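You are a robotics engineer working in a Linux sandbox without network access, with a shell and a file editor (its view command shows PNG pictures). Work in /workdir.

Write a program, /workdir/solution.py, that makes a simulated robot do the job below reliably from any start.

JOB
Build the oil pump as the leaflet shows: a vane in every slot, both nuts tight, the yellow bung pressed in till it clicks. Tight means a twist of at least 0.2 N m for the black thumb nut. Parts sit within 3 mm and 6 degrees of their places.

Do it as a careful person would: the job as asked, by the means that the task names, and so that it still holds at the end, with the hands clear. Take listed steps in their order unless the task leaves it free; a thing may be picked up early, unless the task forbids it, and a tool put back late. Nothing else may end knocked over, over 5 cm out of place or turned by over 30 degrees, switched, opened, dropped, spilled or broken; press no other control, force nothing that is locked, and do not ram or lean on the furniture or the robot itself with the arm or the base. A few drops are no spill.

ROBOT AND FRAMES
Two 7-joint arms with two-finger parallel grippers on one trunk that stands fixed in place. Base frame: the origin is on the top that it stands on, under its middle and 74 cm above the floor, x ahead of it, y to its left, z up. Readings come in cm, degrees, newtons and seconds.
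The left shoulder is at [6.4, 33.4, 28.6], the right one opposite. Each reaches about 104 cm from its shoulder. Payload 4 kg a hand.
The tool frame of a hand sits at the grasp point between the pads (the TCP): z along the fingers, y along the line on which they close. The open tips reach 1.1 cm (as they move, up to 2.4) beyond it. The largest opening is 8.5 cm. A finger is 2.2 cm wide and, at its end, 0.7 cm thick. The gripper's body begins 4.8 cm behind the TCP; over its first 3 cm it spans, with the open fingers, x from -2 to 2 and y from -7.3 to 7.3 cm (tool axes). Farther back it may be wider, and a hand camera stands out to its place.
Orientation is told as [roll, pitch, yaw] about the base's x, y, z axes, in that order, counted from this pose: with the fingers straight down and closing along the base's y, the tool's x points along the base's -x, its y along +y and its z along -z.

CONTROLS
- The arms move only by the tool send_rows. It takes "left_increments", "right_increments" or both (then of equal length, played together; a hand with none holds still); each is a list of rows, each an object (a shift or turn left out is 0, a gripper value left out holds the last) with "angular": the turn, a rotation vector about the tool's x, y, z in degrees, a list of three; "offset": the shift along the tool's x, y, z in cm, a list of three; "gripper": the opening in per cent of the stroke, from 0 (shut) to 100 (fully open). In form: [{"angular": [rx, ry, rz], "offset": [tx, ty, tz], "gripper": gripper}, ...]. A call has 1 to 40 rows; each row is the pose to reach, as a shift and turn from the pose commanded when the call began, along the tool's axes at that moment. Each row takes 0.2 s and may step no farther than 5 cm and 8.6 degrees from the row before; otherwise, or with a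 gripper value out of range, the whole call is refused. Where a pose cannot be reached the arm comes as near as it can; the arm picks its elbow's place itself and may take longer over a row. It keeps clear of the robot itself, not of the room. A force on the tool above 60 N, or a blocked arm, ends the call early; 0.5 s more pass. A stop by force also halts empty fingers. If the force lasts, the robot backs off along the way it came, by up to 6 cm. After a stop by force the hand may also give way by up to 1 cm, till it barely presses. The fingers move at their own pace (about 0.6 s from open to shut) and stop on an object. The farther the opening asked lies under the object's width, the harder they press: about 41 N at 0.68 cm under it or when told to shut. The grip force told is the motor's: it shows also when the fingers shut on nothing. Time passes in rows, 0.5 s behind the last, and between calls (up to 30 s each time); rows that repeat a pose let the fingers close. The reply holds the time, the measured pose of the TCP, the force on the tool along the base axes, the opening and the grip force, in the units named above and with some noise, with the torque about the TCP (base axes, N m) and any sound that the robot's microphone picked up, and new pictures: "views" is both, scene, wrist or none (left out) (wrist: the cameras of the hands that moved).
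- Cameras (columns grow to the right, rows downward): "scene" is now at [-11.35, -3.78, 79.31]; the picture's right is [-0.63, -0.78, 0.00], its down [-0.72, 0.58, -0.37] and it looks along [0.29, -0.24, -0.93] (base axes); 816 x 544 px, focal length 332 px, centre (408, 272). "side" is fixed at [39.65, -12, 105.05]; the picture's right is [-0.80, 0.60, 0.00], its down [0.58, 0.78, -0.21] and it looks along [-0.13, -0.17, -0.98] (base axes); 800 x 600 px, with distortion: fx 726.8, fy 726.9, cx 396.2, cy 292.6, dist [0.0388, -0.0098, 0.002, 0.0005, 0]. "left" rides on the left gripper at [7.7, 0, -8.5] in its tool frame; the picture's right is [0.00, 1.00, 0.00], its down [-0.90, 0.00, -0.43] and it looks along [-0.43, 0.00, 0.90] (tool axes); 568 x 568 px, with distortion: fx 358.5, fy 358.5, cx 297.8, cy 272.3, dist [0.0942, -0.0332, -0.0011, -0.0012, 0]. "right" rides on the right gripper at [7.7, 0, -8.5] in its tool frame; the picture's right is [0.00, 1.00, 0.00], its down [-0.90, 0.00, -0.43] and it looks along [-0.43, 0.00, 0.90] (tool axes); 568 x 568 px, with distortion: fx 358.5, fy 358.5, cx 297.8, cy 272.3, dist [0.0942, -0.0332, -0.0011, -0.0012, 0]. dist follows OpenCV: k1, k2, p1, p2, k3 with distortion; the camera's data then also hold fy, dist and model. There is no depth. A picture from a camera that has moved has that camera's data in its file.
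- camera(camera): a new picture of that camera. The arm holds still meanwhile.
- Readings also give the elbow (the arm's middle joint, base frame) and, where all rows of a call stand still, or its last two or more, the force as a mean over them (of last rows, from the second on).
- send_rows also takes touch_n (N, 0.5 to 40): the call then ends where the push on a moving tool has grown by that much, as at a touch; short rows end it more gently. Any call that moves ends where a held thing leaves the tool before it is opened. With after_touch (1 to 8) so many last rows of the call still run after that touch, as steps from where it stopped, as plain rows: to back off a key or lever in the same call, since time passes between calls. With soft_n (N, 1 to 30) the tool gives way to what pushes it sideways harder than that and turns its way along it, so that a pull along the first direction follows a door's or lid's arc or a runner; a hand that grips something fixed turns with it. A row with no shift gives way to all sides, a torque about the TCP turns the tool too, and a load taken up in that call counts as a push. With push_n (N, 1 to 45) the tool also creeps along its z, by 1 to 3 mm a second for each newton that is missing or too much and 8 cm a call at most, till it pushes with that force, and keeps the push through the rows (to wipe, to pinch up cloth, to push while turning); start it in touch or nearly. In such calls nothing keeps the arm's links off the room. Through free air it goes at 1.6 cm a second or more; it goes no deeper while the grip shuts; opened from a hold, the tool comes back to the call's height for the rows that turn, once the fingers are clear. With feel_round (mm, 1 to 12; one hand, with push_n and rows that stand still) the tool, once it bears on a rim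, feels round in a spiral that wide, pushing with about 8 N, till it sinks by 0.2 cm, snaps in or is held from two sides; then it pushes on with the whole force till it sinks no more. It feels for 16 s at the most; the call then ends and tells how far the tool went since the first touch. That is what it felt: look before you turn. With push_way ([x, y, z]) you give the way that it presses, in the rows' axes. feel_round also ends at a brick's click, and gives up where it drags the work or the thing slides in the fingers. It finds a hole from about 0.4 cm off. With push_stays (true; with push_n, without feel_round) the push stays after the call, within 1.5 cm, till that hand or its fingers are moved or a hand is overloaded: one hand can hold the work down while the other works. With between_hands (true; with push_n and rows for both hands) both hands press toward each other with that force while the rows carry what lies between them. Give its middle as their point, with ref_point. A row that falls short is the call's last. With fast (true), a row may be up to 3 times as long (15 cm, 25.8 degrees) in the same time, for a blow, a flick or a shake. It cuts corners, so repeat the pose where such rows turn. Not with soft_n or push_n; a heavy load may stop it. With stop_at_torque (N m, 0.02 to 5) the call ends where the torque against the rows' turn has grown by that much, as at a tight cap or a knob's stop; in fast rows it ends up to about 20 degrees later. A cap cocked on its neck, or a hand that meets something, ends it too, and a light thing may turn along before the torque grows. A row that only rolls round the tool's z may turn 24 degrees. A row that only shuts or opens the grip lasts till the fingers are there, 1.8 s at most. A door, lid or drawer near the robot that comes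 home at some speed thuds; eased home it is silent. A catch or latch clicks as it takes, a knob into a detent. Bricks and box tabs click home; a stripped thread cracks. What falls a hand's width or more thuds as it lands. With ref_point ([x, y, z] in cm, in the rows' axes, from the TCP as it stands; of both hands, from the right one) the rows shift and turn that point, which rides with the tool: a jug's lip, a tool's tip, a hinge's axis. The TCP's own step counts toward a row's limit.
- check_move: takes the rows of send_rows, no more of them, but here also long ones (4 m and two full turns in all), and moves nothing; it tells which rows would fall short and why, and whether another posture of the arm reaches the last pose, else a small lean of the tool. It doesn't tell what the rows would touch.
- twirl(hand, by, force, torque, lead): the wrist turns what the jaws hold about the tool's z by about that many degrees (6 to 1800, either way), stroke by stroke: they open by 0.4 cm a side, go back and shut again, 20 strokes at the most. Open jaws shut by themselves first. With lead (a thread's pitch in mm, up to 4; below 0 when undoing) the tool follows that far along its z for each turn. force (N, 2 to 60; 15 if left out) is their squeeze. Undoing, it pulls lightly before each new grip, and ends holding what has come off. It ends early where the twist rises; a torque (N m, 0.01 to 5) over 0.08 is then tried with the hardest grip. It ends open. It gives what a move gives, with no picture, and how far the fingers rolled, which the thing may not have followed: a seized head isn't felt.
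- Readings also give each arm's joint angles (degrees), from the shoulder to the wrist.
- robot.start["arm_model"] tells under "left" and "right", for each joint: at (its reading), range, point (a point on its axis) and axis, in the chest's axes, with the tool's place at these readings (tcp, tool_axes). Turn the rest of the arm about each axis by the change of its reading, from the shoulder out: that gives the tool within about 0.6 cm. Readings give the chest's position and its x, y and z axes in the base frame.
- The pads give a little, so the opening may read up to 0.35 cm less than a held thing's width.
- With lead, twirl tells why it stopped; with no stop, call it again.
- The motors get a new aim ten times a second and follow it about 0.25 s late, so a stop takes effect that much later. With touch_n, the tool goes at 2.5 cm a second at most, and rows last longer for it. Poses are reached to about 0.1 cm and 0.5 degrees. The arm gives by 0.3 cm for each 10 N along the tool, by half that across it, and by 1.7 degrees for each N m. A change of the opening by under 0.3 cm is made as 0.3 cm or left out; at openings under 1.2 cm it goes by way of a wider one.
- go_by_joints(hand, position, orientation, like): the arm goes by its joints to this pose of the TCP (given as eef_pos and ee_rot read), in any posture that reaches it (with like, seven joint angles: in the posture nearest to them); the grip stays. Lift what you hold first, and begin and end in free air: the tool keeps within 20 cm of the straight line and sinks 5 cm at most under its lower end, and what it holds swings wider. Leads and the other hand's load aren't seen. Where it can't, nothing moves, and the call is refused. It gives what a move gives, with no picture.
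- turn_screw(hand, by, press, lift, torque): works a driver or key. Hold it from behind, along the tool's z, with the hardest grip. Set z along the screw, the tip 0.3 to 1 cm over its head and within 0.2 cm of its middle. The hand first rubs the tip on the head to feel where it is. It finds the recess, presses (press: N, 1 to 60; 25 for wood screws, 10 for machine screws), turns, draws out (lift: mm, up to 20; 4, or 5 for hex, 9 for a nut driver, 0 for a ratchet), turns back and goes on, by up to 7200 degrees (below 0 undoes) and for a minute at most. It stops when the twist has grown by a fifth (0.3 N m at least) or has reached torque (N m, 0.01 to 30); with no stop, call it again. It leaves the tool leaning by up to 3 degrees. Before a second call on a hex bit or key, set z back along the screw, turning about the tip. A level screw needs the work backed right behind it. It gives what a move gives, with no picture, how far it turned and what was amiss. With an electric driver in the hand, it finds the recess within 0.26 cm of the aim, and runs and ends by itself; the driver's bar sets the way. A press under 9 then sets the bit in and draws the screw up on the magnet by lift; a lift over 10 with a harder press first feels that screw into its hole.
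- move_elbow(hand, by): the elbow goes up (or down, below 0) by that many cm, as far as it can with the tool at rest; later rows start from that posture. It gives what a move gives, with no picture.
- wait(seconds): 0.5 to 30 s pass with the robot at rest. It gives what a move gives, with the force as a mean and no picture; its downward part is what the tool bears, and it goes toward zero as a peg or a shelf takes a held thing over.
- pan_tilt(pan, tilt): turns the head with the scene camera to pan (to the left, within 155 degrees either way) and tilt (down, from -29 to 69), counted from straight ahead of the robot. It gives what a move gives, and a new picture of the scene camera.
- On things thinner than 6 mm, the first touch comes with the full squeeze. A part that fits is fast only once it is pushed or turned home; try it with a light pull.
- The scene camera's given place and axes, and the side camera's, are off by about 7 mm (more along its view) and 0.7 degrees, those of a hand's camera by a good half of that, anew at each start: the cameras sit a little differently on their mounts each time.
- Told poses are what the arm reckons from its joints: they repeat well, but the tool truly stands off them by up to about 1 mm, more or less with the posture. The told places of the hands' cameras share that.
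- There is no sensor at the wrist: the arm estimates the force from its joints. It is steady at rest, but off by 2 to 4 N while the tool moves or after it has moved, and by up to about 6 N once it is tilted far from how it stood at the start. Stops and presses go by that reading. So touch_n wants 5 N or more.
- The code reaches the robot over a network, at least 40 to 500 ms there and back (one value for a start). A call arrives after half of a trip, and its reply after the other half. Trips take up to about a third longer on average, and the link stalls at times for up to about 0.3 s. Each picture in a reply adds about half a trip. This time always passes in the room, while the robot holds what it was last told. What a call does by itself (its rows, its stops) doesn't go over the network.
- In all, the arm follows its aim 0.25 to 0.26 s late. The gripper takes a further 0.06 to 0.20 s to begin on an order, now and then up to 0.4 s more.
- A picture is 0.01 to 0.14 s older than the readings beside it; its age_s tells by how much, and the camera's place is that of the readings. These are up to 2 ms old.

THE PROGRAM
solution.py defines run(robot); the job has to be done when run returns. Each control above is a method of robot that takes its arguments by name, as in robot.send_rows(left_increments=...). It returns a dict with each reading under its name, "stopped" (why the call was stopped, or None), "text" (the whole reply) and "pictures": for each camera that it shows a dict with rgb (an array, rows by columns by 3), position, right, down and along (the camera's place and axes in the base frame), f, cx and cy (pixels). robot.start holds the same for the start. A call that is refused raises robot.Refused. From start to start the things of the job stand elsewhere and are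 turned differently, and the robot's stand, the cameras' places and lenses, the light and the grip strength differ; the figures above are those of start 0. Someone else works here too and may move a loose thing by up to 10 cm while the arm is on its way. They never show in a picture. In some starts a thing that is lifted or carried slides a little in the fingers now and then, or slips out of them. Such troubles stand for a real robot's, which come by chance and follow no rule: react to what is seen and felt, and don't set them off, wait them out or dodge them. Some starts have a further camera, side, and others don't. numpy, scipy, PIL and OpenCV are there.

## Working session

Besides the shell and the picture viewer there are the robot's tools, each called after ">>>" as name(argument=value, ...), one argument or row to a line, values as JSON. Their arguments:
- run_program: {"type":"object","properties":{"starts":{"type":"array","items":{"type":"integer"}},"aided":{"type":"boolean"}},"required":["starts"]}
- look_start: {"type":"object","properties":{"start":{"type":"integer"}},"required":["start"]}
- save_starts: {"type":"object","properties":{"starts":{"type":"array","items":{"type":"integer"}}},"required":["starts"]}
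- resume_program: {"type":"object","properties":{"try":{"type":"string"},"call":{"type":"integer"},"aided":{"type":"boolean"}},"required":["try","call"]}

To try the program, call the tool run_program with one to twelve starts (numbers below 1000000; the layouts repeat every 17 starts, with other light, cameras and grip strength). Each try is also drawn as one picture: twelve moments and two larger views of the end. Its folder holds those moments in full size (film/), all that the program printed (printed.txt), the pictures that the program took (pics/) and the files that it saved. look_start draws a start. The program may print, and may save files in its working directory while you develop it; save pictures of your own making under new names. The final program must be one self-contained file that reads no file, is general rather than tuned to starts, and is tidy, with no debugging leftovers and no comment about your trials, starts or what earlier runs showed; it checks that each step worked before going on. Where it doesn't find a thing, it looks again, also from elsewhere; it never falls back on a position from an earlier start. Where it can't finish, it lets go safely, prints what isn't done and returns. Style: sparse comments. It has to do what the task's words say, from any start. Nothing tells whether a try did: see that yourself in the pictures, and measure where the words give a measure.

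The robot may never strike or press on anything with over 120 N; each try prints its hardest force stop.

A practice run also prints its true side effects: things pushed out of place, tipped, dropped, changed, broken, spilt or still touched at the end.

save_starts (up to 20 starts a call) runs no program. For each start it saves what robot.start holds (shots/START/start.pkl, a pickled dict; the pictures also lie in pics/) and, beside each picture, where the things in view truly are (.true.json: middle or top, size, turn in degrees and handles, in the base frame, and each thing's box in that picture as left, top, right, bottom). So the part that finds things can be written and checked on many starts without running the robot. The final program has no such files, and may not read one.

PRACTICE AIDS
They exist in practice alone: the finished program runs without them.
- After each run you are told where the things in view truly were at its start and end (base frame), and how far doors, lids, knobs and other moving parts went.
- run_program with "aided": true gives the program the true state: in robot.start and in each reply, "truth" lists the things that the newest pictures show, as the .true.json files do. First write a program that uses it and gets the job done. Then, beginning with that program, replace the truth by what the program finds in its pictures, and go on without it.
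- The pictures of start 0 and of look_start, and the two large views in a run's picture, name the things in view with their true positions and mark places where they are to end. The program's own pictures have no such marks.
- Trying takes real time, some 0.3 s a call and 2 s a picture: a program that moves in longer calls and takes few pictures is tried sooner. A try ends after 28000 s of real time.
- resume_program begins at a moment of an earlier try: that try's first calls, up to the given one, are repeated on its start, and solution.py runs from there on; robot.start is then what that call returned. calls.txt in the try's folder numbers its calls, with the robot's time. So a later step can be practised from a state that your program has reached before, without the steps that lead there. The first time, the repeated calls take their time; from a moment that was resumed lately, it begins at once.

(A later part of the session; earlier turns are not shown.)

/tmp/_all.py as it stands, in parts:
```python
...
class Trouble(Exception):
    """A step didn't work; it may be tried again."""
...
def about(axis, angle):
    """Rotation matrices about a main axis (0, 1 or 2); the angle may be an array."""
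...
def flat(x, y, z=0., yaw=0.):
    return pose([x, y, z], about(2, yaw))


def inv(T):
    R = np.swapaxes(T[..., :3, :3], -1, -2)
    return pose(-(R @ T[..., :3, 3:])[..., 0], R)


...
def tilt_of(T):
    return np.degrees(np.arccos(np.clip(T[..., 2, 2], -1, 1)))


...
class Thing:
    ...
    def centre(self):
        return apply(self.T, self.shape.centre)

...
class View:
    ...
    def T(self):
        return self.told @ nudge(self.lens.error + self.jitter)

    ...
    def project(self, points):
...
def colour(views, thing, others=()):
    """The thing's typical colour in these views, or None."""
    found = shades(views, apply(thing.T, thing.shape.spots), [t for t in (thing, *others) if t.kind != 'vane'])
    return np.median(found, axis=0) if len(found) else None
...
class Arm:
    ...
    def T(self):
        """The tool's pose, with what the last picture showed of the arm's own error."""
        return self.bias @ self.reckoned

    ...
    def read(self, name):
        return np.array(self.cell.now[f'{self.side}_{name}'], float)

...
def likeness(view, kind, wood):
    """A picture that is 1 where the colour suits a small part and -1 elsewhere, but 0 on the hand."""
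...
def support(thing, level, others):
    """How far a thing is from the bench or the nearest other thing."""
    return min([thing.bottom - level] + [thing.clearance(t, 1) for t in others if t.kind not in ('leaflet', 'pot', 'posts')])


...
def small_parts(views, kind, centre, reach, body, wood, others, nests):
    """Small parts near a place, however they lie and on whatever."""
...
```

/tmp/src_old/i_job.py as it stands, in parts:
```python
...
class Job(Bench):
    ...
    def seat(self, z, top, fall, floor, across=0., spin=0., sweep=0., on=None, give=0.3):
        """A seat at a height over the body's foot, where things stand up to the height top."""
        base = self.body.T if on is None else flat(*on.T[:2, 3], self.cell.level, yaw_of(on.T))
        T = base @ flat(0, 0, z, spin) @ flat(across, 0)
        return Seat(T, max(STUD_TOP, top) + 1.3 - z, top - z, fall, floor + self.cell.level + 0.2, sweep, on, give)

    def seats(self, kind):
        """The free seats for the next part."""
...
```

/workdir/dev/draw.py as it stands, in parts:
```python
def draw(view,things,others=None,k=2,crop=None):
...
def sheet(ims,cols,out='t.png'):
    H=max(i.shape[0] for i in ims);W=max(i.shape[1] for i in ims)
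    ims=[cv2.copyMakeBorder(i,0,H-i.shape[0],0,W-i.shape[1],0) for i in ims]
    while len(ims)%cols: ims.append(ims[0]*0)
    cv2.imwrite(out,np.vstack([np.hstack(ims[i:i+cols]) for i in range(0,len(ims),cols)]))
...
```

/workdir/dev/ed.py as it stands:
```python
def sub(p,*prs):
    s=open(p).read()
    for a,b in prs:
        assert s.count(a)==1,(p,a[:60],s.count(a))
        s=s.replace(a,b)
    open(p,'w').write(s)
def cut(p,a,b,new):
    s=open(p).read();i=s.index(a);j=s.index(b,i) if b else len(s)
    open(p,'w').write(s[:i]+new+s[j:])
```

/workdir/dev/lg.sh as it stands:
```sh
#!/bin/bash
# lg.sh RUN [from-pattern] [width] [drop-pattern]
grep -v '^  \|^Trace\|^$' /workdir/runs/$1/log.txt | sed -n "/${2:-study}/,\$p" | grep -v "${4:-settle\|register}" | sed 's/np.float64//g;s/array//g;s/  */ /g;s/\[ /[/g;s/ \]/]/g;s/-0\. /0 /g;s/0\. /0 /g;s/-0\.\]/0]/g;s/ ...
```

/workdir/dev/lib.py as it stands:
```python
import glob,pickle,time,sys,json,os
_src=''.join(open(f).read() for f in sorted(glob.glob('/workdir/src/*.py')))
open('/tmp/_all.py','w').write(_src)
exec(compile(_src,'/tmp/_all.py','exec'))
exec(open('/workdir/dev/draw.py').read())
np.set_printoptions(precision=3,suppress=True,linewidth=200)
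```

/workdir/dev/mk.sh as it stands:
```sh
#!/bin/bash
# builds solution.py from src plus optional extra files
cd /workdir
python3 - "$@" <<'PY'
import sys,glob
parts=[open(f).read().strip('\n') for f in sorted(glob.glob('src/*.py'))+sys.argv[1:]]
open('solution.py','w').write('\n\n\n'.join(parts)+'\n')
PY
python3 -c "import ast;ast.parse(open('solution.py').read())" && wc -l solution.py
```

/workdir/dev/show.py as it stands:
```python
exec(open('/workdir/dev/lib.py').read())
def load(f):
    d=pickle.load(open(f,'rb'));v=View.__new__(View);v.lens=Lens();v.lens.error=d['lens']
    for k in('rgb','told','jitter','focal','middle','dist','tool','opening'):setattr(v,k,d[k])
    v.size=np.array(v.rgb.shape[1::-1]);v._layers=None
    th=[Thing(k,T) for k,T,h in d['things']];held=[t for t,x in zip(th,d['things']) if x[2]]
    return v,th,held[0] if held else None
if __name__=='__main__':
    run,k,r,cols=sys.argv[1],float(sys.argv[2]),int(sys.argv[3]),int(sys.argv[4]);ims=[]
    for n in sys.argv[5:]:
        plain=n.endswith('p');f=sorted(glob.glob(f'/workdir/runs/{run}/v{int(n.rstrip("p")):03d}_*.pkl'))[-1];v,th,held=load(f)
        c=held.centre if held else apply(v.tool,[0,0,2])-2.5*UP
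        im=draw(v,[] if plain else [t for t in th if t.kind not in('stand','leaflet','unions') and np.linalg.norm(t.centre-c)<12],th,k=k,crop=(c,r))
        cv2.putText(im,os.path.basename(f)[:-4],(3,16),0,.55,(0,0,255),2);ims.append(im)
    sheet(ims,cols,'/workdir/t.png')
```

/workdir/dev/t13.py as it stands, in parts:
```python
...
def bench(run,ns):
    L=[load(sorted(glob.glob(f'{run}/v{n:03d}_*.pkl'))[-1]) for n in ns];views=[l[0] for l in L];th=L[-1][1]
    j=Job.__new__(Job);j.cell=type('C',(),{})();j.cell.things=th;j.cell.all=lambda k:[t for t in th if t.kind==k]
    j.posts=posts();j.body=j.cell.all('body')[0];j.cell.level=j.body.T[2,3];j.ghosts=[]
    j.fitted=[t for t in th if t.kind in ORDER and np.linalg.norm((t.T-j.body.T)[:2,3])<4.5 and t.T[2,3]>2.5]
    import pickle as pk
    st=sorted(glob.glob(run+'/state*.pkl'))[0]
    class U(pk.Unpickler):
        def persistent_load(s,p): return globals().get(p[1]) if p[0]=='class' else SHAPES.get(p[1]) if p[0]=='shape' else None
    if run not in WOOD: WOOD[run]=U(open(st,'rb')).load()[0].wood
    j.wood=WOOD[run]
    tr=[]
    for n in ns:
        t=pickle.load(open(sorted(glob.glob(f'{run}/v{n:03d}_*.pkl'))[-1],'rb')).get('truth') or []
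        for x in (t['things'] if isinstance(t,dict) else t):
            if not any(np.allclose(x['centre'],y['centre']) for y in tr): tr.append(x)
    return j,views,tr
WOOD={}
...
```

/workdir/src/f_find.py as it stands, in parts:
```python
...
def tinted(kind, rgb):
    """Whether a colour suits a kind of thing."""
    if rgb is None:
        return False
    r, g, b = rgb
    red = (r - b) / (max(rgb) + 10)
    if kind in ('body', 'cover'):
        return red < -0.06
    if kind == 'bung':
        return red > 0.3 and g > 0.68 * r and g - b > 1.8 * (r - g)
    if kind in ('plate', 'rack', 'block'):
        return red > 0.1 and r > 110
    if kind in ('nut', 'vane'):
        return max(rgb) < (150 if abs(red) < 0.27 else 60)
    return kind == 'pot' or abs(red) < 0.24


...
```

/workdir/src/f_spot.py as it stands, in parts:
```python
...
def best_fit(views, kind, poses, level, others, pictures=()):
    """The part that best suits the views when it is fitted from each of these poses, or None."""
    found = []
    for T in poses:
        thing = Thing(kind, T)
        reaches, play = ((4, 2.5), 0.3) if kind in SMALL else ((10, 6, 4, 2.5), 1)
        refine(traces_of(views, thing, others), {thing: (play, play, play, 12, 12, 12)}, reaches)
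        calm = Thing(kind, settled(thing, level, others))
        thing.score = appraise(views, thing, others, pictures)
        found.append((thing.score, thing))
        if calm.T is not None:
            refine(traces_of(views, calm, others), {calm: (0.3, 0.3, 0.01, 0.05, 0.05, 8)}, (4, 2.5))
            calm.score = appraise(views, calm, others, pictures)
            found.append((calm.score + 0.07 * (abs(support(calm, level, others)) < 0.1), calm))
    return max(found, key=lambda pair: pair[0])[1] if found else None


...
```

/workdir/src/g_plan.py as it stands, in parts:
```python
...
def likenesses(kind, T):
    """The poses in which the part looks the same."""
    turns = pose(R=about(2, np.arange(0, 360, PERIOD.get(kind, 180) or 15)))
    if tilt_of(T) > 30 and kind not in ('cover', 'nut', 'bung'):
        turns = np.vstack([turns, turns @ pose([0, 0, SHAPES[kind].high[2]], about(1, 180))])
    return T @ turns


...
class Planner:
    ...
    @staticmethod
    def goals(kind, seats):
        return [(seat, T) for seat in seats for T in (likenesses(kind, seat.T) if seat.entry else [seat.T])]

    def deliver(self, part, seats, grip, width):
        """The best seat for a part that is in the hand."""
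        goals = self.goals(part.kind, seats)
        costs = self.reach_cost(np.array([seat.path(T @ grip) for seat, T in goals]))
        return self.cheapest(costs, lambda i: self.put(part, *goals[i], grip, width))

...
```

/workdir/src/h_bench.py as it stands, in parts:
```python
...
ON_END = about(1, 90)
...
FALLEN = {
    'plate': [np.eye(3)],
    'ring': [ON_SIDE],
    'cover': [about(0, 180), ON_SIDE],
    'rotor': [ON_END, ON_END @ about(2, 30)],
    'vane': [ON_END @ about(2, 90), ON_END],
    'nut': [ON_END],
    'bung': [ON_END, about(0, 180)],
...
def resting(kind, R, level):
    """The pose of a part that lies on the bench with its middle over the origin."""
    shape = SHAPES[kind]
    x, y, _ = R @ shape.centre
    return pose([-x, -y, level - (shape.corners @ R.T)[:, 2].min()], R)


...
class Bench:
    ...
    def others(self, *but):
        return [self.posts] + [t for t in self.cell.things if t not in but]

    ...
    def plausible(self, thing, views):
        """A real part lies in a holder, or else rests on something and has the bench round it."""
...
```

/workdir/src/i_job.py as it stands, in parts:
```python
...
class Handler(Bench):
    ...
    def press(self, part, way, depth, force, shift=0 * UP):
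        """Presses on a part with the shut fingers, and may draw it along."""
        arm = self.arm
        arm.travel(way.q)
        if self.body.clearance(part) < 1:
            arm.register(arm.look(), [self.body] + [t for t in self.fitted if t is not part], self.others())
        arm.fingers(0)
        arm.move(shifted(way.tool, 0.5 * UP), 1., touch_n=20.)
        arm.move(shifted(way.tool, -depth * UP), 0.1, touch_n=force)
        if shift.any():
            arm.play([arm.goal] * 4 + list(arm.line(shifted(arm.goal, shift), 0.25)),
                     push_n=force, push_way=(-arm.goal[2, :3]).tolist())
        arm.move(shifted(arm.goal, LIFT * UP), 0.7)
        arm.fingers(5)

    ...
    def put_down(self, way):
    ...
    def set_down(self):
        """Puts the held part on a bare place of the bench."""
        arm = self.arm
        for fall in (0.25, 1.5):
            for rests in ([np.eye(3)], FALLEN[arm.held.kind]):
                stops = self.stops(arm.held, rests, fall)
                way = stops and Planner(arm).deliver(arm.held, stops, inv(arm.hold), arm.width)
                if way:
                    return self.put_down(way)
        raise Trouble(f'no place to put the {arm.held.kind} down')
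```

>>> run_program(
  starts=[8,3],
  aided=true,
)

```text
start 8: the program ran to its end; ended at 1037 s after 450 calls; force stops 0; side effects: none; picture: runs/025_start8/film.png
truly, at the start (base frame, cm): port plate middle [20.0, -62.5, 2.2], turned 90.0 degrees; port plate middle [11.0, -62.5, 2.2], turned 90.0 degrees; pump rotor middle [29.9, -56.5, 1.2], turned -175.0 degrees; cam ring middle [29.9, -41.6, 1.2], turned 3.0 degrees; pump vane middle [18.5, -15.2, 1.8], turned -180.0 degrees; pump vane middle [18.5, -11.0, 1.8], turned -180.0 degrees; pump vane middle [18.5, -6.8, 1.8], turned -180.0 degrees; pump vane middle [11.0, -15.2, 1.8], turned -180.0 degrees; pump vane middle [11.0, -11.0, 1.8], turned -180.0 degrees; pump vane middle [11.0, -6.8, 1.8], turned -180.0 degrees; pump cover middle [12.1, -48.0, 0.9], turned -3.0 degrees; black thumb nut middle [2.7, -15.4, 0.8], turned 63.0 degrees; black thumb nut middle [19.9, 1.1, 0.8], turned 176.0 degrees; priming bung middle [11.5, -23.2, 1.0], turned -125.0 degrees
truly, at the end (base frame, cm): port plate middle [20.0, -62.5, 2.2], turned 90.0 degrees; port plate middle [11.0, -62.5, 2.2], turned 90.0 degrees; pump rotor middle [29.9, -56.5, 1.2], turned -175.0 degrees; cam ring middle [29.9, -41.6, 1.2], turned 3.0 degrees; pump vane middle [18.5, -15.2, 1.8], turned -180.0 degrees; pump vane middle [18.5, -11.0, 1.8], turned -180.0 degrees; pump vane middle [18.5, -6.8, 1.8], turned -180.0 degrees; pump vane middle [11.0, -15.2, 1.8], turned -180.0 degrees; pump vane middle [11.0, -11.0, 1.8], turned -180.0 degrees; pump vane middle [11.0, -6.8, 1.8], turned -180.0 degrees; pump cover middle [32.8, -30.1, 0.9], turned -90.0 degrees; black thumb nut middle [25.4, 0.8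, 0.8], turned -147.0 degrees; black thumb nut middle [23.2, 2.8, 0.8], turned 136.0 degrees; priming bung middle [25.3, -2.4, 1.0], turned 9.0 degrees; spares box right side middle [30.9, 33.3, 0.2], turned to 0.0 degrees (shut 90.0, open 0.0); spares box middle [21.0, 33.3, 0.2], turned 0.0 degrees
truly, parts that move: spares box inner wall turns from 90 (shut) to 0 (open) degrees: 0 at the start, 0 to 0 on the way, 0 at the end; spares box right front ear turns from 90 (shut) to 0 (open) degrees: -0 at the start, -0 to -0 on the way, -0 at the end; spares box right side turns from 90 (shut) to 0 (open) degrees: 0 at the start, 0 to 0 on the way, 0 at the end; spares box left front ear turns from 90 (shut) to 0 (open) degrees: -0 at the start, -0 to -0 on the way, -0 at the end; spares box wall top turns from 90 (shut) to 0 (open) degrees: -0 at the start, -0 to -0 on the way, -0 at the end; spares box right back ear turns from 90 (shut) to 0 (open) degrees: 0 at the start, 0 to 0 on the way, 0 at the end; spares box right lid wing turns from 90 (shut) to 0 (open) degrees: 0 at the start, 0 to 0 on the way, 0 at the end; spares box lid flap turns from 90 (shut) to 0 (open) degrees: 0 at the start, 0 to 0 on the way, 0 at the end

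start 3: the program ran to its end; ended at 754 s after 291 calls; force stops 0; side effects: pump nut is still touched; picture: runs/025_start3/film.png
truly, at the start (base frame, cm): port plate middle [15.0, 77.5, 2.2], turned -90.0 degrees; port plate middle [24.0, 77.5, 2.2], turned -90.0 degrees; pump rotor middle [6.9, 44.1, 1.2], turned 118.0 degrees; cam ring middle [3.8, 69.3, 1.2], turned 104.0 degrees; pump vane middle [16.5, 30.2, 1.8], turned 0.0 degrees; pump vane middle [16.5, 26.0, 1.8], turned 0.0 degrees; pump vane middle [16.5, 21.8, 1.8], turned 0.0 degrees; pump vane middle [24.0, 30.2, 1.8], turned 0.0 degrees; pump vane middle [24.0, 26.0, 1.8], turned 0.0 degrees; pump vane middle [24.0, 21.8, 1.8], turned 0.0 degrees; pump cover middle [19.7, 13.3, 0.9], turned 77.0 degrees; black thumb nut middle [16.7, 63.5, 0.8], turned -114.0 degrees; black thumb nut middle [33.3, 29.9, 0.8], turned 135.0 degrees; priming bung middle [13.4, 27.1, 1.0], turned -116.0 degrees; pen pot middle [52.0, 13.0, 4.9], turned -90.0 degrees; pump leaflet middle [40.7, 60.6, 13.3], turned -96.0 degrees
truly, at the end (base frame, cm): port plate middle [15.0, 77.5, 2.2], turned -90.0 degrees; port plate middle [24.0, 77.5, 2.2], turned -90.0 degrees; pump rotor middle [6.9, 44.1, 1.2], turned 118.0 degrees; cam ring middle [3.8, 69.3, 1.2], turned 104.0 degrees; pump vane middle [16.5, 30.2, 1.8], turned 0.0 degrees; pump vane middle [16.5, 26.0, 1.8], turned 0.0 degrees; pump vane middle [16.5, 21.8, 1.8], turned 0.0 degrees; pump vane middle [24.0, 30.2, 1.8], turned 0.0 degrees; pump vane middle [24.0, 26.0, 1.8], turned 0.0 degrees; pump vane middle [24.0, 21.8, 1.8], turned 0.0 degrees; pump cover middle [28.1, 8.5, 0.9], turned 180.0 degrees; black thumb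 nut middle [16.7, 63.5, 0.8], turned -114.0 degrees; black thumb nut middle [37.2, 33.1, 37.9], turned -68.0 degrees; priming bung middle [32.2, 11.8, 1.0], turned 8.0 degrees; box leaflet middle [45.6, -25.7, 13.3], turned -91.0 degrees; pump leaflet middle [40.7, 60.6, 13.3], turned -96.0 degrees
truly, parts that move: spares box left side turns from 90 (shut) to 0 (open) degrees: 0 at the start, 0 to 0 on the way, 0 at the end; spares box inner wall turns from 90 (shut) to 0 (open) degrees: 0 at the start, 0 to 0 on the way, 0 at the end; spares box wall top turns from 90 (shut) to 0 (open) degrees: -0 at the start, -0 to -0 on the way, -0 at the end; spares box left front ear turns from 90 (shut) to 0 (open) degrees: -0 at the start, -0 to -0 on the way, -0 at the end; spares box left lid wing turns from 90 (shut) to 0 (open) degrees: 0 at the start, 0 to 0 on the way, 0 at the end; spares box front wall turns from 90 (shut) to 0 (open) degrees: -0 at the start, -0 to -0 on the way, -0 at the end; spares box right front ear turns from 90 (shut) to 0 (open) degrees: -0 at the start, -0 to -0 on the way, -0 at the end
```

```bash
cd /workdir; for s in 8 3; do echo "--- $s"; dev/lg.sh 025_start$s study 120 'settle\|register\|suspects\|\*\*\|confirm.*True\| held \| lower \|Blocked' | head -75; done
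```

```text
--- 8
27 study [16.55 -36.02 .] 89.95 [-.2 .19 -.09 .23 .36 -.2] [20.65 -36.02 1.76]
27 #### flip cover
27 plan cover final cost 8.1 lean -50 drop .00 open 6.80 cpu 2
42 hold 12 .58 [-.11 .03 .03 -.07 .01 .02] TRUE [-.04 -.04 .01] tilt 112 vs 112 yaw -1
61 found cover [34.78 -33.88 .87] 180 .75 TRUE [-.08 .08 .03] tilt 180 vs 180 yaw 0
61 #### right cover
61 plan cover STOP cost 7.5 lean 55 drop .00 open 6.80 cpu 8
71 hold 20 .67 [-.05 -.02 -.01 -.09 .01 .02] TRUE [-.01 -.04 .01] tilt 70 vs 70 yaw -1
89 found cover [36.26 -30.34 .84] 0 .69 TRUE [-.06 .04 .06] tilt 0 vs 0 yaw -0
89 plan cover final cost 6.2 lean 45 drop .08 open 6.80 cpu 0
96 RIGHTED cover
104 hold 28 .77 [0.02 -.07 .04 .08 -.15 -.02] TRUE [-.1 -.02 -.04] tilt 0 vs 0 yaw -0
108 set down
108 #### flip bung
108 plan bung final cost 5.6 lean -35 drop .00 open 3.40 cpu 1
123 hold 30 .61 [-.04 -.02 .11 .01 .25 -.01] TRUE [-.1 .03 .03] tilt 90 vs 90 yaw -14
127 plan NONE bung [27.15 -3.88 .98] 90
146 seek pot []
149 relay False
149 drag False
149 plan NONE bung [26.75 -4.11 1.] 90
155 relay False
155 drag False
155 plan NONE bung [26.72 -4.14 1.01] 90
161 relay False
161 drag False
161 plan NONE bung [26.71 -4.11 1.02] 90
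167 relay False
167 drag False
167 plan NONE bung [26.74 -4.12 1.02] 90
170 confirm 41 bung False .73 [0 0 0 0 0 .]
184 found bung [26.74 -4.13 .98] 90 .72 TRUE [-.04 .03 .02] tilt 90 vs 90 yaw -0
184 plan NONE bung [26.74 -4.13 .98] 90
186 confirm 48 bung False .71 [0 0 0 0 0 .]
200 found bung [26.72 -4.15 .99] 90 .69 TRUE [-.02 .05 .01] tilt 90 vs 90 yaw -0
200 plan NONE bung [26.72 -4.15 .99] 90
202 confirm 55 bung False .66 [0 0 0 0 0 .]
216 found bung [26.73 -4.12 .99] 90 .72 TRUE [-.03 .02 .01] tilt 90 vs 90 yaw -0
216 plan NONE bung [26.73 -4.12 .99] 90
221 relay False
221 drag False
221 GAVE UP
221 #### right bung
221 plan bung final cost 7.5 lean -25 drop .00 open 3.40 cpu 0
229 RIGHTED bung
229 !! set_down Trouble no place to put the bung down
229 !! set_down Trouble no place to put the bung down
229 !! set_down Trouble no place to put the bung down
229 !! set_down Trouble no place to put the bung down
229 !! set_down Trouble no place to put the bung down
229 !! set_down Trouble no place to put the bung down
229 !! set_down Trouble no place to put the bung down
229 !! set_down Trouble no place to put the bung down
229 GAVE UP
229 #### flip nut
229 plan nut final cost 6.2 lean -35 drop .23 open 3.98 cpu 3
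243 hold 65 .5 [0.01 .03 -.16 .04 .5 -.03] TRUE [-.08 -.04 -.18] tilt 90 vs 91 yaw -5
247 plan NONE nut [21.85 2.63 1.29] 90
259 press None
259 drag True
332 !! search Missing no nut is to be seen
332 plan NONE nut [2.85 -15.37 .75] 0
338 relay False
347 press None
347 drag True
365 found nut [2.11 -13.18 .76] 0 .81 TRUE [-.01 -.02 .04] tilt 0 vs 0 yaw -27
365 plan NONE nut [2.11 -13.18 .76] 0
370 relay False
378 press None
378 drag True
400 found nut [1.59 -10.77 .76] 0 .81 TRUE [-.09 -.03 .04] tilt 0 vs 0 yaw -27
400 plan NONE nut [1.59 -10.77 .76] 0
407 relay False
407 drag False
407 plan NONE nut [1.51 -10.76 .74] 0
--- 3
26 study [18.62 51.02 -.11] 89.99 [0.01 .09 .37 .06 .14 -.25] [14.52 51.02 1.64]
26 #### flip cover
26 plan cover final cost 8.0 lean -50 drop .00 open 6.80 cpu 2
41 hold 12 .57 [-.22 .07 -.13 .02 -.12 .01] TRUE [-.01 -.04 .12] tilt 112 vs 112 yaw 0
61 found cover [27.66 8.79 .76] 180 .69 TRUE [-.06 .01 .14] tilt 180 vs 180 yaw 0
61 #### right cover
61 plan cover STOP cost 6.7 lean 55 drop .00 open 6.80 cpu 17
73 hold 20 .74 [0.09 .03 .03 -.09 .46 .1] TRUE [0.03 -.02 .07] tilt 70 vs 70 yaw 0
91 found cover [26.39 5.38 .73] 0 .74 TRUE [0.01 .02 .17] tilt 0 vs 0 yaw 1
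91 plan cover final cost 2.2 lean 10 drop .00 open 6.80 cpu 0
98 RIGHTED cover
101 hold 28 .64 [-.09 .03 -.06 0 -.19 .06] TRUE [-.04 .04 .16] tilt 0 vs 0 yaw -0
107 set down
107 #### flip bung
107 plan bung final cost 9.5 lean -35 drop .24 open 3.40 cpu 1
122 hold 30 .56 [-.17 .07 .08 .1 -.15 -.07] TRUE [-.02 -.1 .23] tilt 90 vs 90 yaw 22
126 plan NONE bung [31.98 18.02 .87] 90
147 seek pot []
150 relay False
150 drag False
150 plan NONE bung [31.99 17.61 .88] 90
159 relay False
159 drag False
159 plan NONE bung [31.95 17.64 .9] 90
169 relay False
169 drag False
169 plan NONE bung [31.92 17.65 .92] 90
179 relay False
179 drag False
179 plan NONE bung [31.93 17.65 .94] 90
189 relay False
189 drag False
189 plan NONE bung [31.91 17.64 .96] 90
199 relay False
199 drag False
199 plan NONE bung [31.96 17.65 .98] 90
209 relay False
209 drag False
209 plan NONE bung [31.93 17.64 .99] 90
219 relay False
219 drag False
219 GAVE UP
219 #### right bung
219 plan bung final cost 7.0 lean -25 drop .00 open 3.40 cpu 0
230 RIGHTED bung
230 !! set_down Trouble no place to put the bung down
230 !! set_down Trouble no place to put the bung down
230 !! set_down Trouble no place to put the bung down
230 !! set_down Trouble no place to put the bung down
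230 !! set_down Trouble no place to put the bung down
230 !! set_down Trouble no place to put the bung down
230 !! set_down Trouble no place to put the bung down
230 !! set_down Trouble no place to put the bung down
230 GAVE UP
230 #### flip nut
230 plan nut final cost 6.2 lean -35 drop .23 open 3.98 cpu 4
241 hold 47 .51 [-.24 .06 .11 .29 .05 -.2] TRUE [-.08 -.1 .25] tilt 90 vs 90 yaw 16
245 plan nut final cost 8.6 lean -35 drop .22 open 3.98 cpu 5
261 hold 49 .52 [-.07 .07 .05 -.09 .86 -.12] TRUE [0.03 -.08 .03] tilt 178 vs 179 yaw 45
265 #### right nut
265 plan nut STOP cost 7.2 lean 55 drop .00 open 3.98 cpu 13
277 hold 51 .47 [-.07 -.02 .14 .07 .68 .09] TRUE [0.04 -.23 .12] tilt 90 vs 91 yaw 6
281 plan nut final cost 5.0 lean -25 drop .00 open 3.98 cpu 0
290 RIGHTED nut
290 !! set_down Trouble no place to put the nut down
290 !! set_down Trouble no place to put the nut down
290 !! set_down Trouble no place to put the nut down
290 !! set_down Trouble no place to put the nut down
290 !! set_down Trouble no place to put the nut down
290 !! set_down Trouble no place to put the nut down
290 !! set_down Trouble no place to put the nut down
290 !! set_down Trouble no place to put the nut down
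290 GAVE UP
290 !! set_down Trouble no place to put the nut down
291 end cpu 88 fitted 0
```

```bash
cd /workdir && dev/lg.sh 025_start8 study 200 'settle\|register' | awk '$1>246 && $1<333' | grep "suspects\|confirm\|!!" | head -12; cat > dev/x.py <<'EOF'
exec(open('/workdir/dev/show.py').read().split("if __name__")[0])
ims=[];run='/workdir/runs/025_start8'
for n in (41,48,55):
    v,th,held=load(glob.glob(f'{run}/v{n:03d}_confirm.pkl')[0])
    t=[t for t in th if t.kind=='bung'][0];print(colour([v],t,th))
    ims.append(draw(v,[],th,k=2,crop=(t.centre,130)))
for n in (67,68,69):
    v,th,held=load(glob.glob(f'{run}/v{n:03d}_*.pkl')[0])
    ims.append(draw(v,[],th,k=2,crop=(np.array([23,2.8,1.]),130)))
sheet(ims,6,'/workdir/t.png')
EOF
python3 dev/x.py
```

```text
249 confirm 66 nut True .59 [-.08 .09 0 0 0 .23]
266 suspects [67, 68, 69] [26. 3.] [] cpu 1 [([23.2, 2.8, .8], 180)]
281 suspects [70, 71, 72, 73, 74, 75] [17. -36.] [(([23.3, 2.7, .7]), 0, (0.54))] cpu 2 [([23.2, 2.8, .8], 180)]
289 suspects [76, 77, 78] [23. 3.] [] cpu 1 [([23.2, 2.8, .8], 180)]
296 suspects [79, 80, 81] [39. 3.] [] cpu 1 [([23.2, 2.8, .8], 180)]
304 suspects [82, 83, 84] [33. 14.] [(([23.3, 2.7, .8]), 180, (0.57))] cpu 3 [([23.2, 2.8, .8], 180)]
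311 suspects [85, 86, 87] [20 14.] [] cpu 2 [([23.2, 2.8, .8], 180)]
318 suspects [88, 89, 90] [13. 3.] [] cpu 2 [([23.2, 2.8, .8], 180)]
325 suspects [91, 92, 93] [20 -9.] [] cpu 1 [([23.2, 2.8, .8], 180)]
332 suspects [94, 95, 96] [33. -9.] [] cpu 1 [([23.2, 2.8, .8], 180)]
332 !! search Missing no nut is to be seen
[126.571  88.504  19.99 ]
[137.729  96.877  20.02 ]
[119.279  84.009  18.387]
```

View /workdir/t.png

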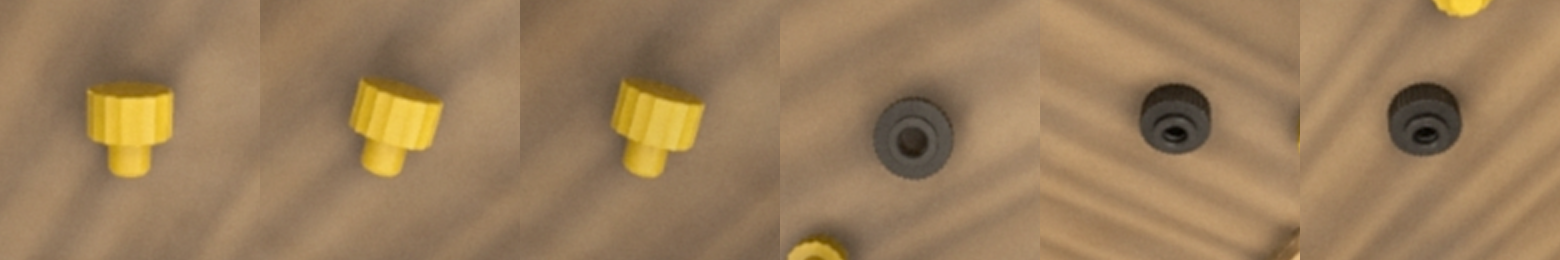

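```bash
cd /workdir && python3 - <<'EOF'
exec(open('dev/ed.py').read())
sub('src/f_find.py',("red > 0.3 and g > 0.68 * r and g - b > 1.8 * (r - g)","g > 0.65 * r and (red > 0.68 or red > 0.3 and g - b > 2 * (r - g))"))
sub('src/g_plan.py',("""    def goals(kind, seats):
        return [(seat, T) for seat in seats for T in (likenesses(kind, seat.T) if seat.entry else [seat.T])]
""","""    def goals(kind, seats, every=False):
        return [(seat, T) for seat in seats for T in (likenesses(kind, seat.T) if every or seat.entry else [seat.T])]
"""),("""        goals = self.goals(part.kind, seats)
        costs = self.reach""","""        goals = self.goals(part.kind, seats, tilt_of(seats[0].T) > 30)
        costs = self.reach"""))
sub('src/i_job.py',("for rests in ([np.eye(3)], FALLEN[arm.held.kind]):","for rests in ([np.eye(3)], FALLEN[arm.held.kind], [arm.held.T[:3, :3]])[:2 + (fall > 1)]:"))
cut('src/i_job.py',"        arm = self.arm\n        for fall in (0.25, 1.5):","        raise Trouble(f'no place to put","""        arm, upright, fallen = self.arm, [np.eye(3)], FALLEN[self.arm.held.kind]
        for rests, fall in (upright, 0.25), (fallen, 0.25), (upright, 1.5), (fallen, 1.5), ([arm.held.T[:3, :3]], 1.5):
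            stops = self.stops(arm.held, rests, fall)
            way = stops and Planner(arm).deliver(arm.held, stops, inv(arm.hold), arm.width)
            if way:
                return self.put_down(way)
""")
EOF
dev/mk.sh; cat > dev/x.py <<'EOF'
exec(open('/workdir/dev/t13.py').read().split("\nif __name__")[0])
ims=[]
for ns,c,r in (((67,68,69),(26,3,0),13),((76,77,78),(23.3,2.7,0),3)):
    j,views,tr=bench('/workdir/runs/025_start8',ns);print(j.wood)
    f=small_parts(views,'nut',np.array(c,float),r,j.body,j.wood,j.others(),[])
    print([(t.centre.round(1),round(tilt_of(t.T)),round(t.score,2),j.plausible(t,views),round(support(t,0,j.others()),2)) for t in f if t])
    for v in views:
        uv=v.project(np.array([23.2,2.8,.8]));h=3*v.focal[0]/np.linalg.norm([23.2,2.8,.8]-v.T[:3,3]);k=100/h;M=np.array([[k,0,100-k*uv[0]],[0,k,100-k*uv[1]]])
        ims+=[cv2.warpAffine(v.rgb[...,::-1],M,(200,200)),cv2.warpAffine(cv2.cvtColor((127+127*likeness(v,'nut',j.wood)).astype(np.uint8),8),M,(200,200))]
sheet(ims,6,'/workdir/t.png')
EOF
python3 dev/x.py
```

```text
2453 solution.pyTraceback (most recent call last):
  File "/workdir/dev/x.py", line 4, in <module>
    j,views,tr=bench('/workdir/runs/025_start8',ns);print(j.wood)
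               ~~~~~^^^^^^^^^^^^^^^^^^^^^^^^^^^^^^^
  File "<string>", line 9, in bench
IndexError: list index out of range
```

View /workdir/t.png

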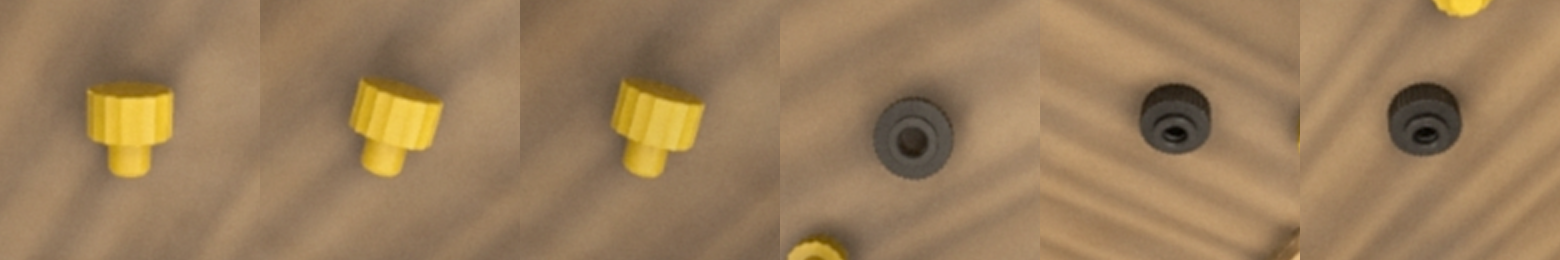

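```bash
cd /workdir && python3 - <<'EOF'
exec(open('dev/ed.py').read())
sub('dev/t13.py',("    st=sorted(glob.glob(run+'/state*.pkl'))[0]\n","    st=(sorted(glob.glob(run+'/state*.pkl'))+[0])[0]\n    if not st: WOOD[run]=np.median(views[0].rgb[150:350,150:400].reshape(-1,3),0)\n"))
EOF
python3 dev/x.py
```

```text
[146. 115.  83.]
[(array([23.3,  2.8,  0.3]), 2, np.float64(0.8), np.False_, np.float64(-0.44))]
[158. 124.  88.]
[(array([23.3,  2.8,  0.3]), 1, np.float64(0.77), np.False_, np.float64(-0.43))]
```

View /workdir/t.png

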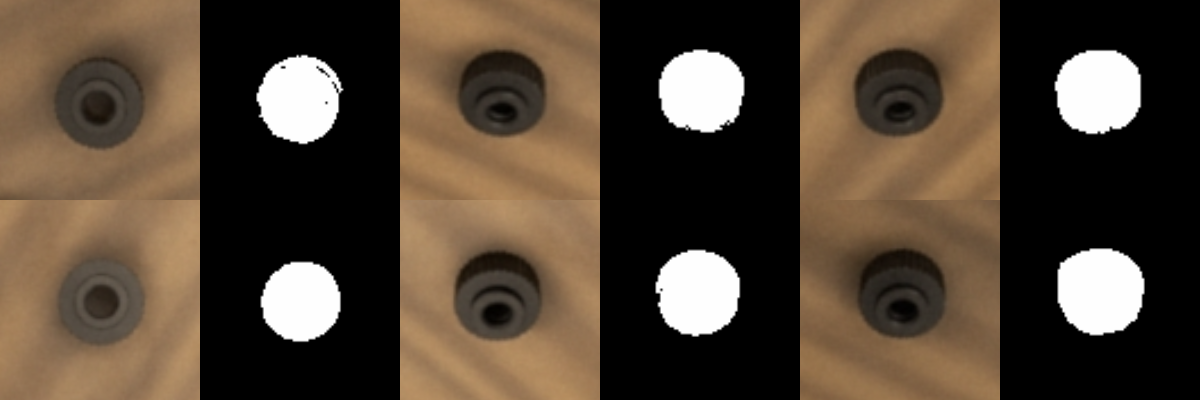

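```bash
cd /workdir && python3 - <<'EOF'
exec(open('dev/ed.py').read())
sub('src/f_spot.py',("""        found.append((thing.score, thing))
""","""        found.append((thing.score - 0.5 * (support(thing, level, others) < -0.3), thing))
"""),("""            found.append((calm.score + 0.07 * (abs(support(calm, level, others)) < 0.1), calm))
""","""            above = support(calm, level, others)
            found.append((calm.score + 0.07 * (abs(above) < 0.1) - 0.5 * (above < -0.3), calm))
"""))
sub('src/h_bench.py',("    'nut': [ON_END],","    'nut': [ON_END, about(0, 180)],"))
EOF
dev/mk.sh; cat > dev/x.py <<'EOF'
exec(open('/workdir/dev/t13.py').read().split("\nif __name__")[0])
for ns,c in (((67,68,69),(23.2,2.8,0)),((76,77,78),(23.2,2.8,0)),((79,80,81),(23.2,2.8,0))):
    j,views,tr=bench('/workdir/runs/025_start8',ns)
    pics=[likeness(v,'nut',j.wood) for v in views]
    for R in (np.eye(3),about(0,180)):
        t=best_fit(views,'nut',[flat(*c)@resting('nut',R,0)],0,j.others(),pics);print(t.centre.round(2),round(tilt_of(t.T)),round(t.score,2),end='; ')
    print()
EOF
python3 dev/x.py;  python3 dev/t13.py 025_8 024_3 024_6 024_1 024_7 nut | cut -c1-120 | head -40
```

```text
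2454 solution.py
[23.25  2.78  0.75] 0 0.44; [23.27  2.77  0.76] 180 0.54; 
[23.25  2.77  0.75] 0 0.4; [23.28  2.78  0.76] 180 0.55; 
[23.29  2.78  0.75] 0 0.3; [23.24  2.75  0.76] 180 0.52; 
/025_8 67 nut r13 2s HIT0.56/0.09/t179
/025_8 70 nut r36 1s 
/025_8 76 nut r13 2s HIT0.56/0.09/t180
/025_8 79 nut r13 1s 
/025_8 82 nut r13 3s HIT0.55/0.11/t180
/025_8 85 nut r13 4s HIT0.38/0.14/t180
/025_8 88 nut r13 4s HIT0.58/0.09/t180
/025_8 91 nut r13 1s HIT0.54/0.11/t180
/025_8 94 nut r13 1s HIT0.59/0.07/t180
/025_8 98 nut r13 3s HIT0.63/0.04/t0
/025_8 101 nut r3 1s HIT0.79/0.05/t0
/025_8 105 nut r13 2s HIT0.75/0.10/t0
/025_8 108 nut r13 4s HIT0.79/0.10/t0
/024_3 86 nut r13 4s HIT0.64/0.19/t90
/024_3 89 nut r3 1s HIT0.55/0.16/t90
/024_3 93 nut r13 5s HIT0.59/0.19/t90
/024_3 96 nut r3 1s HIT0.57/0.16/t90
/024_3 100 nut r13 5s HIT0.60/0.18/t90 ghost[23.  49.3  2. ]0.28
/024_3 103 nut r3 1s HIT0.56/0.16/t90
/024_3 107 nut r13 4s HIT0.55/0.17/t90
/024_3 110 nut r3 1s HIT0.55/0.17/t90
/024_3 114 nut r13 4s HIT0.56/0.18/t90
/024_3 117 nut r3 1s HIT0.56/0.17/t90
/024_6 92 nut r13 4s HIT0.85/0.14/t0
/024_6 95 nut r3 1s HIT0.85/0.14/t0
/024_1 106 nut r13 4s HIT0.71/0.09/t0
/024_1 109 nut r3 1s HIT0.87/0.09/t0
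```

```bash
cd /workdir && dev/mk.sh dev/tail.py
```

```text
2627 solution.py
```

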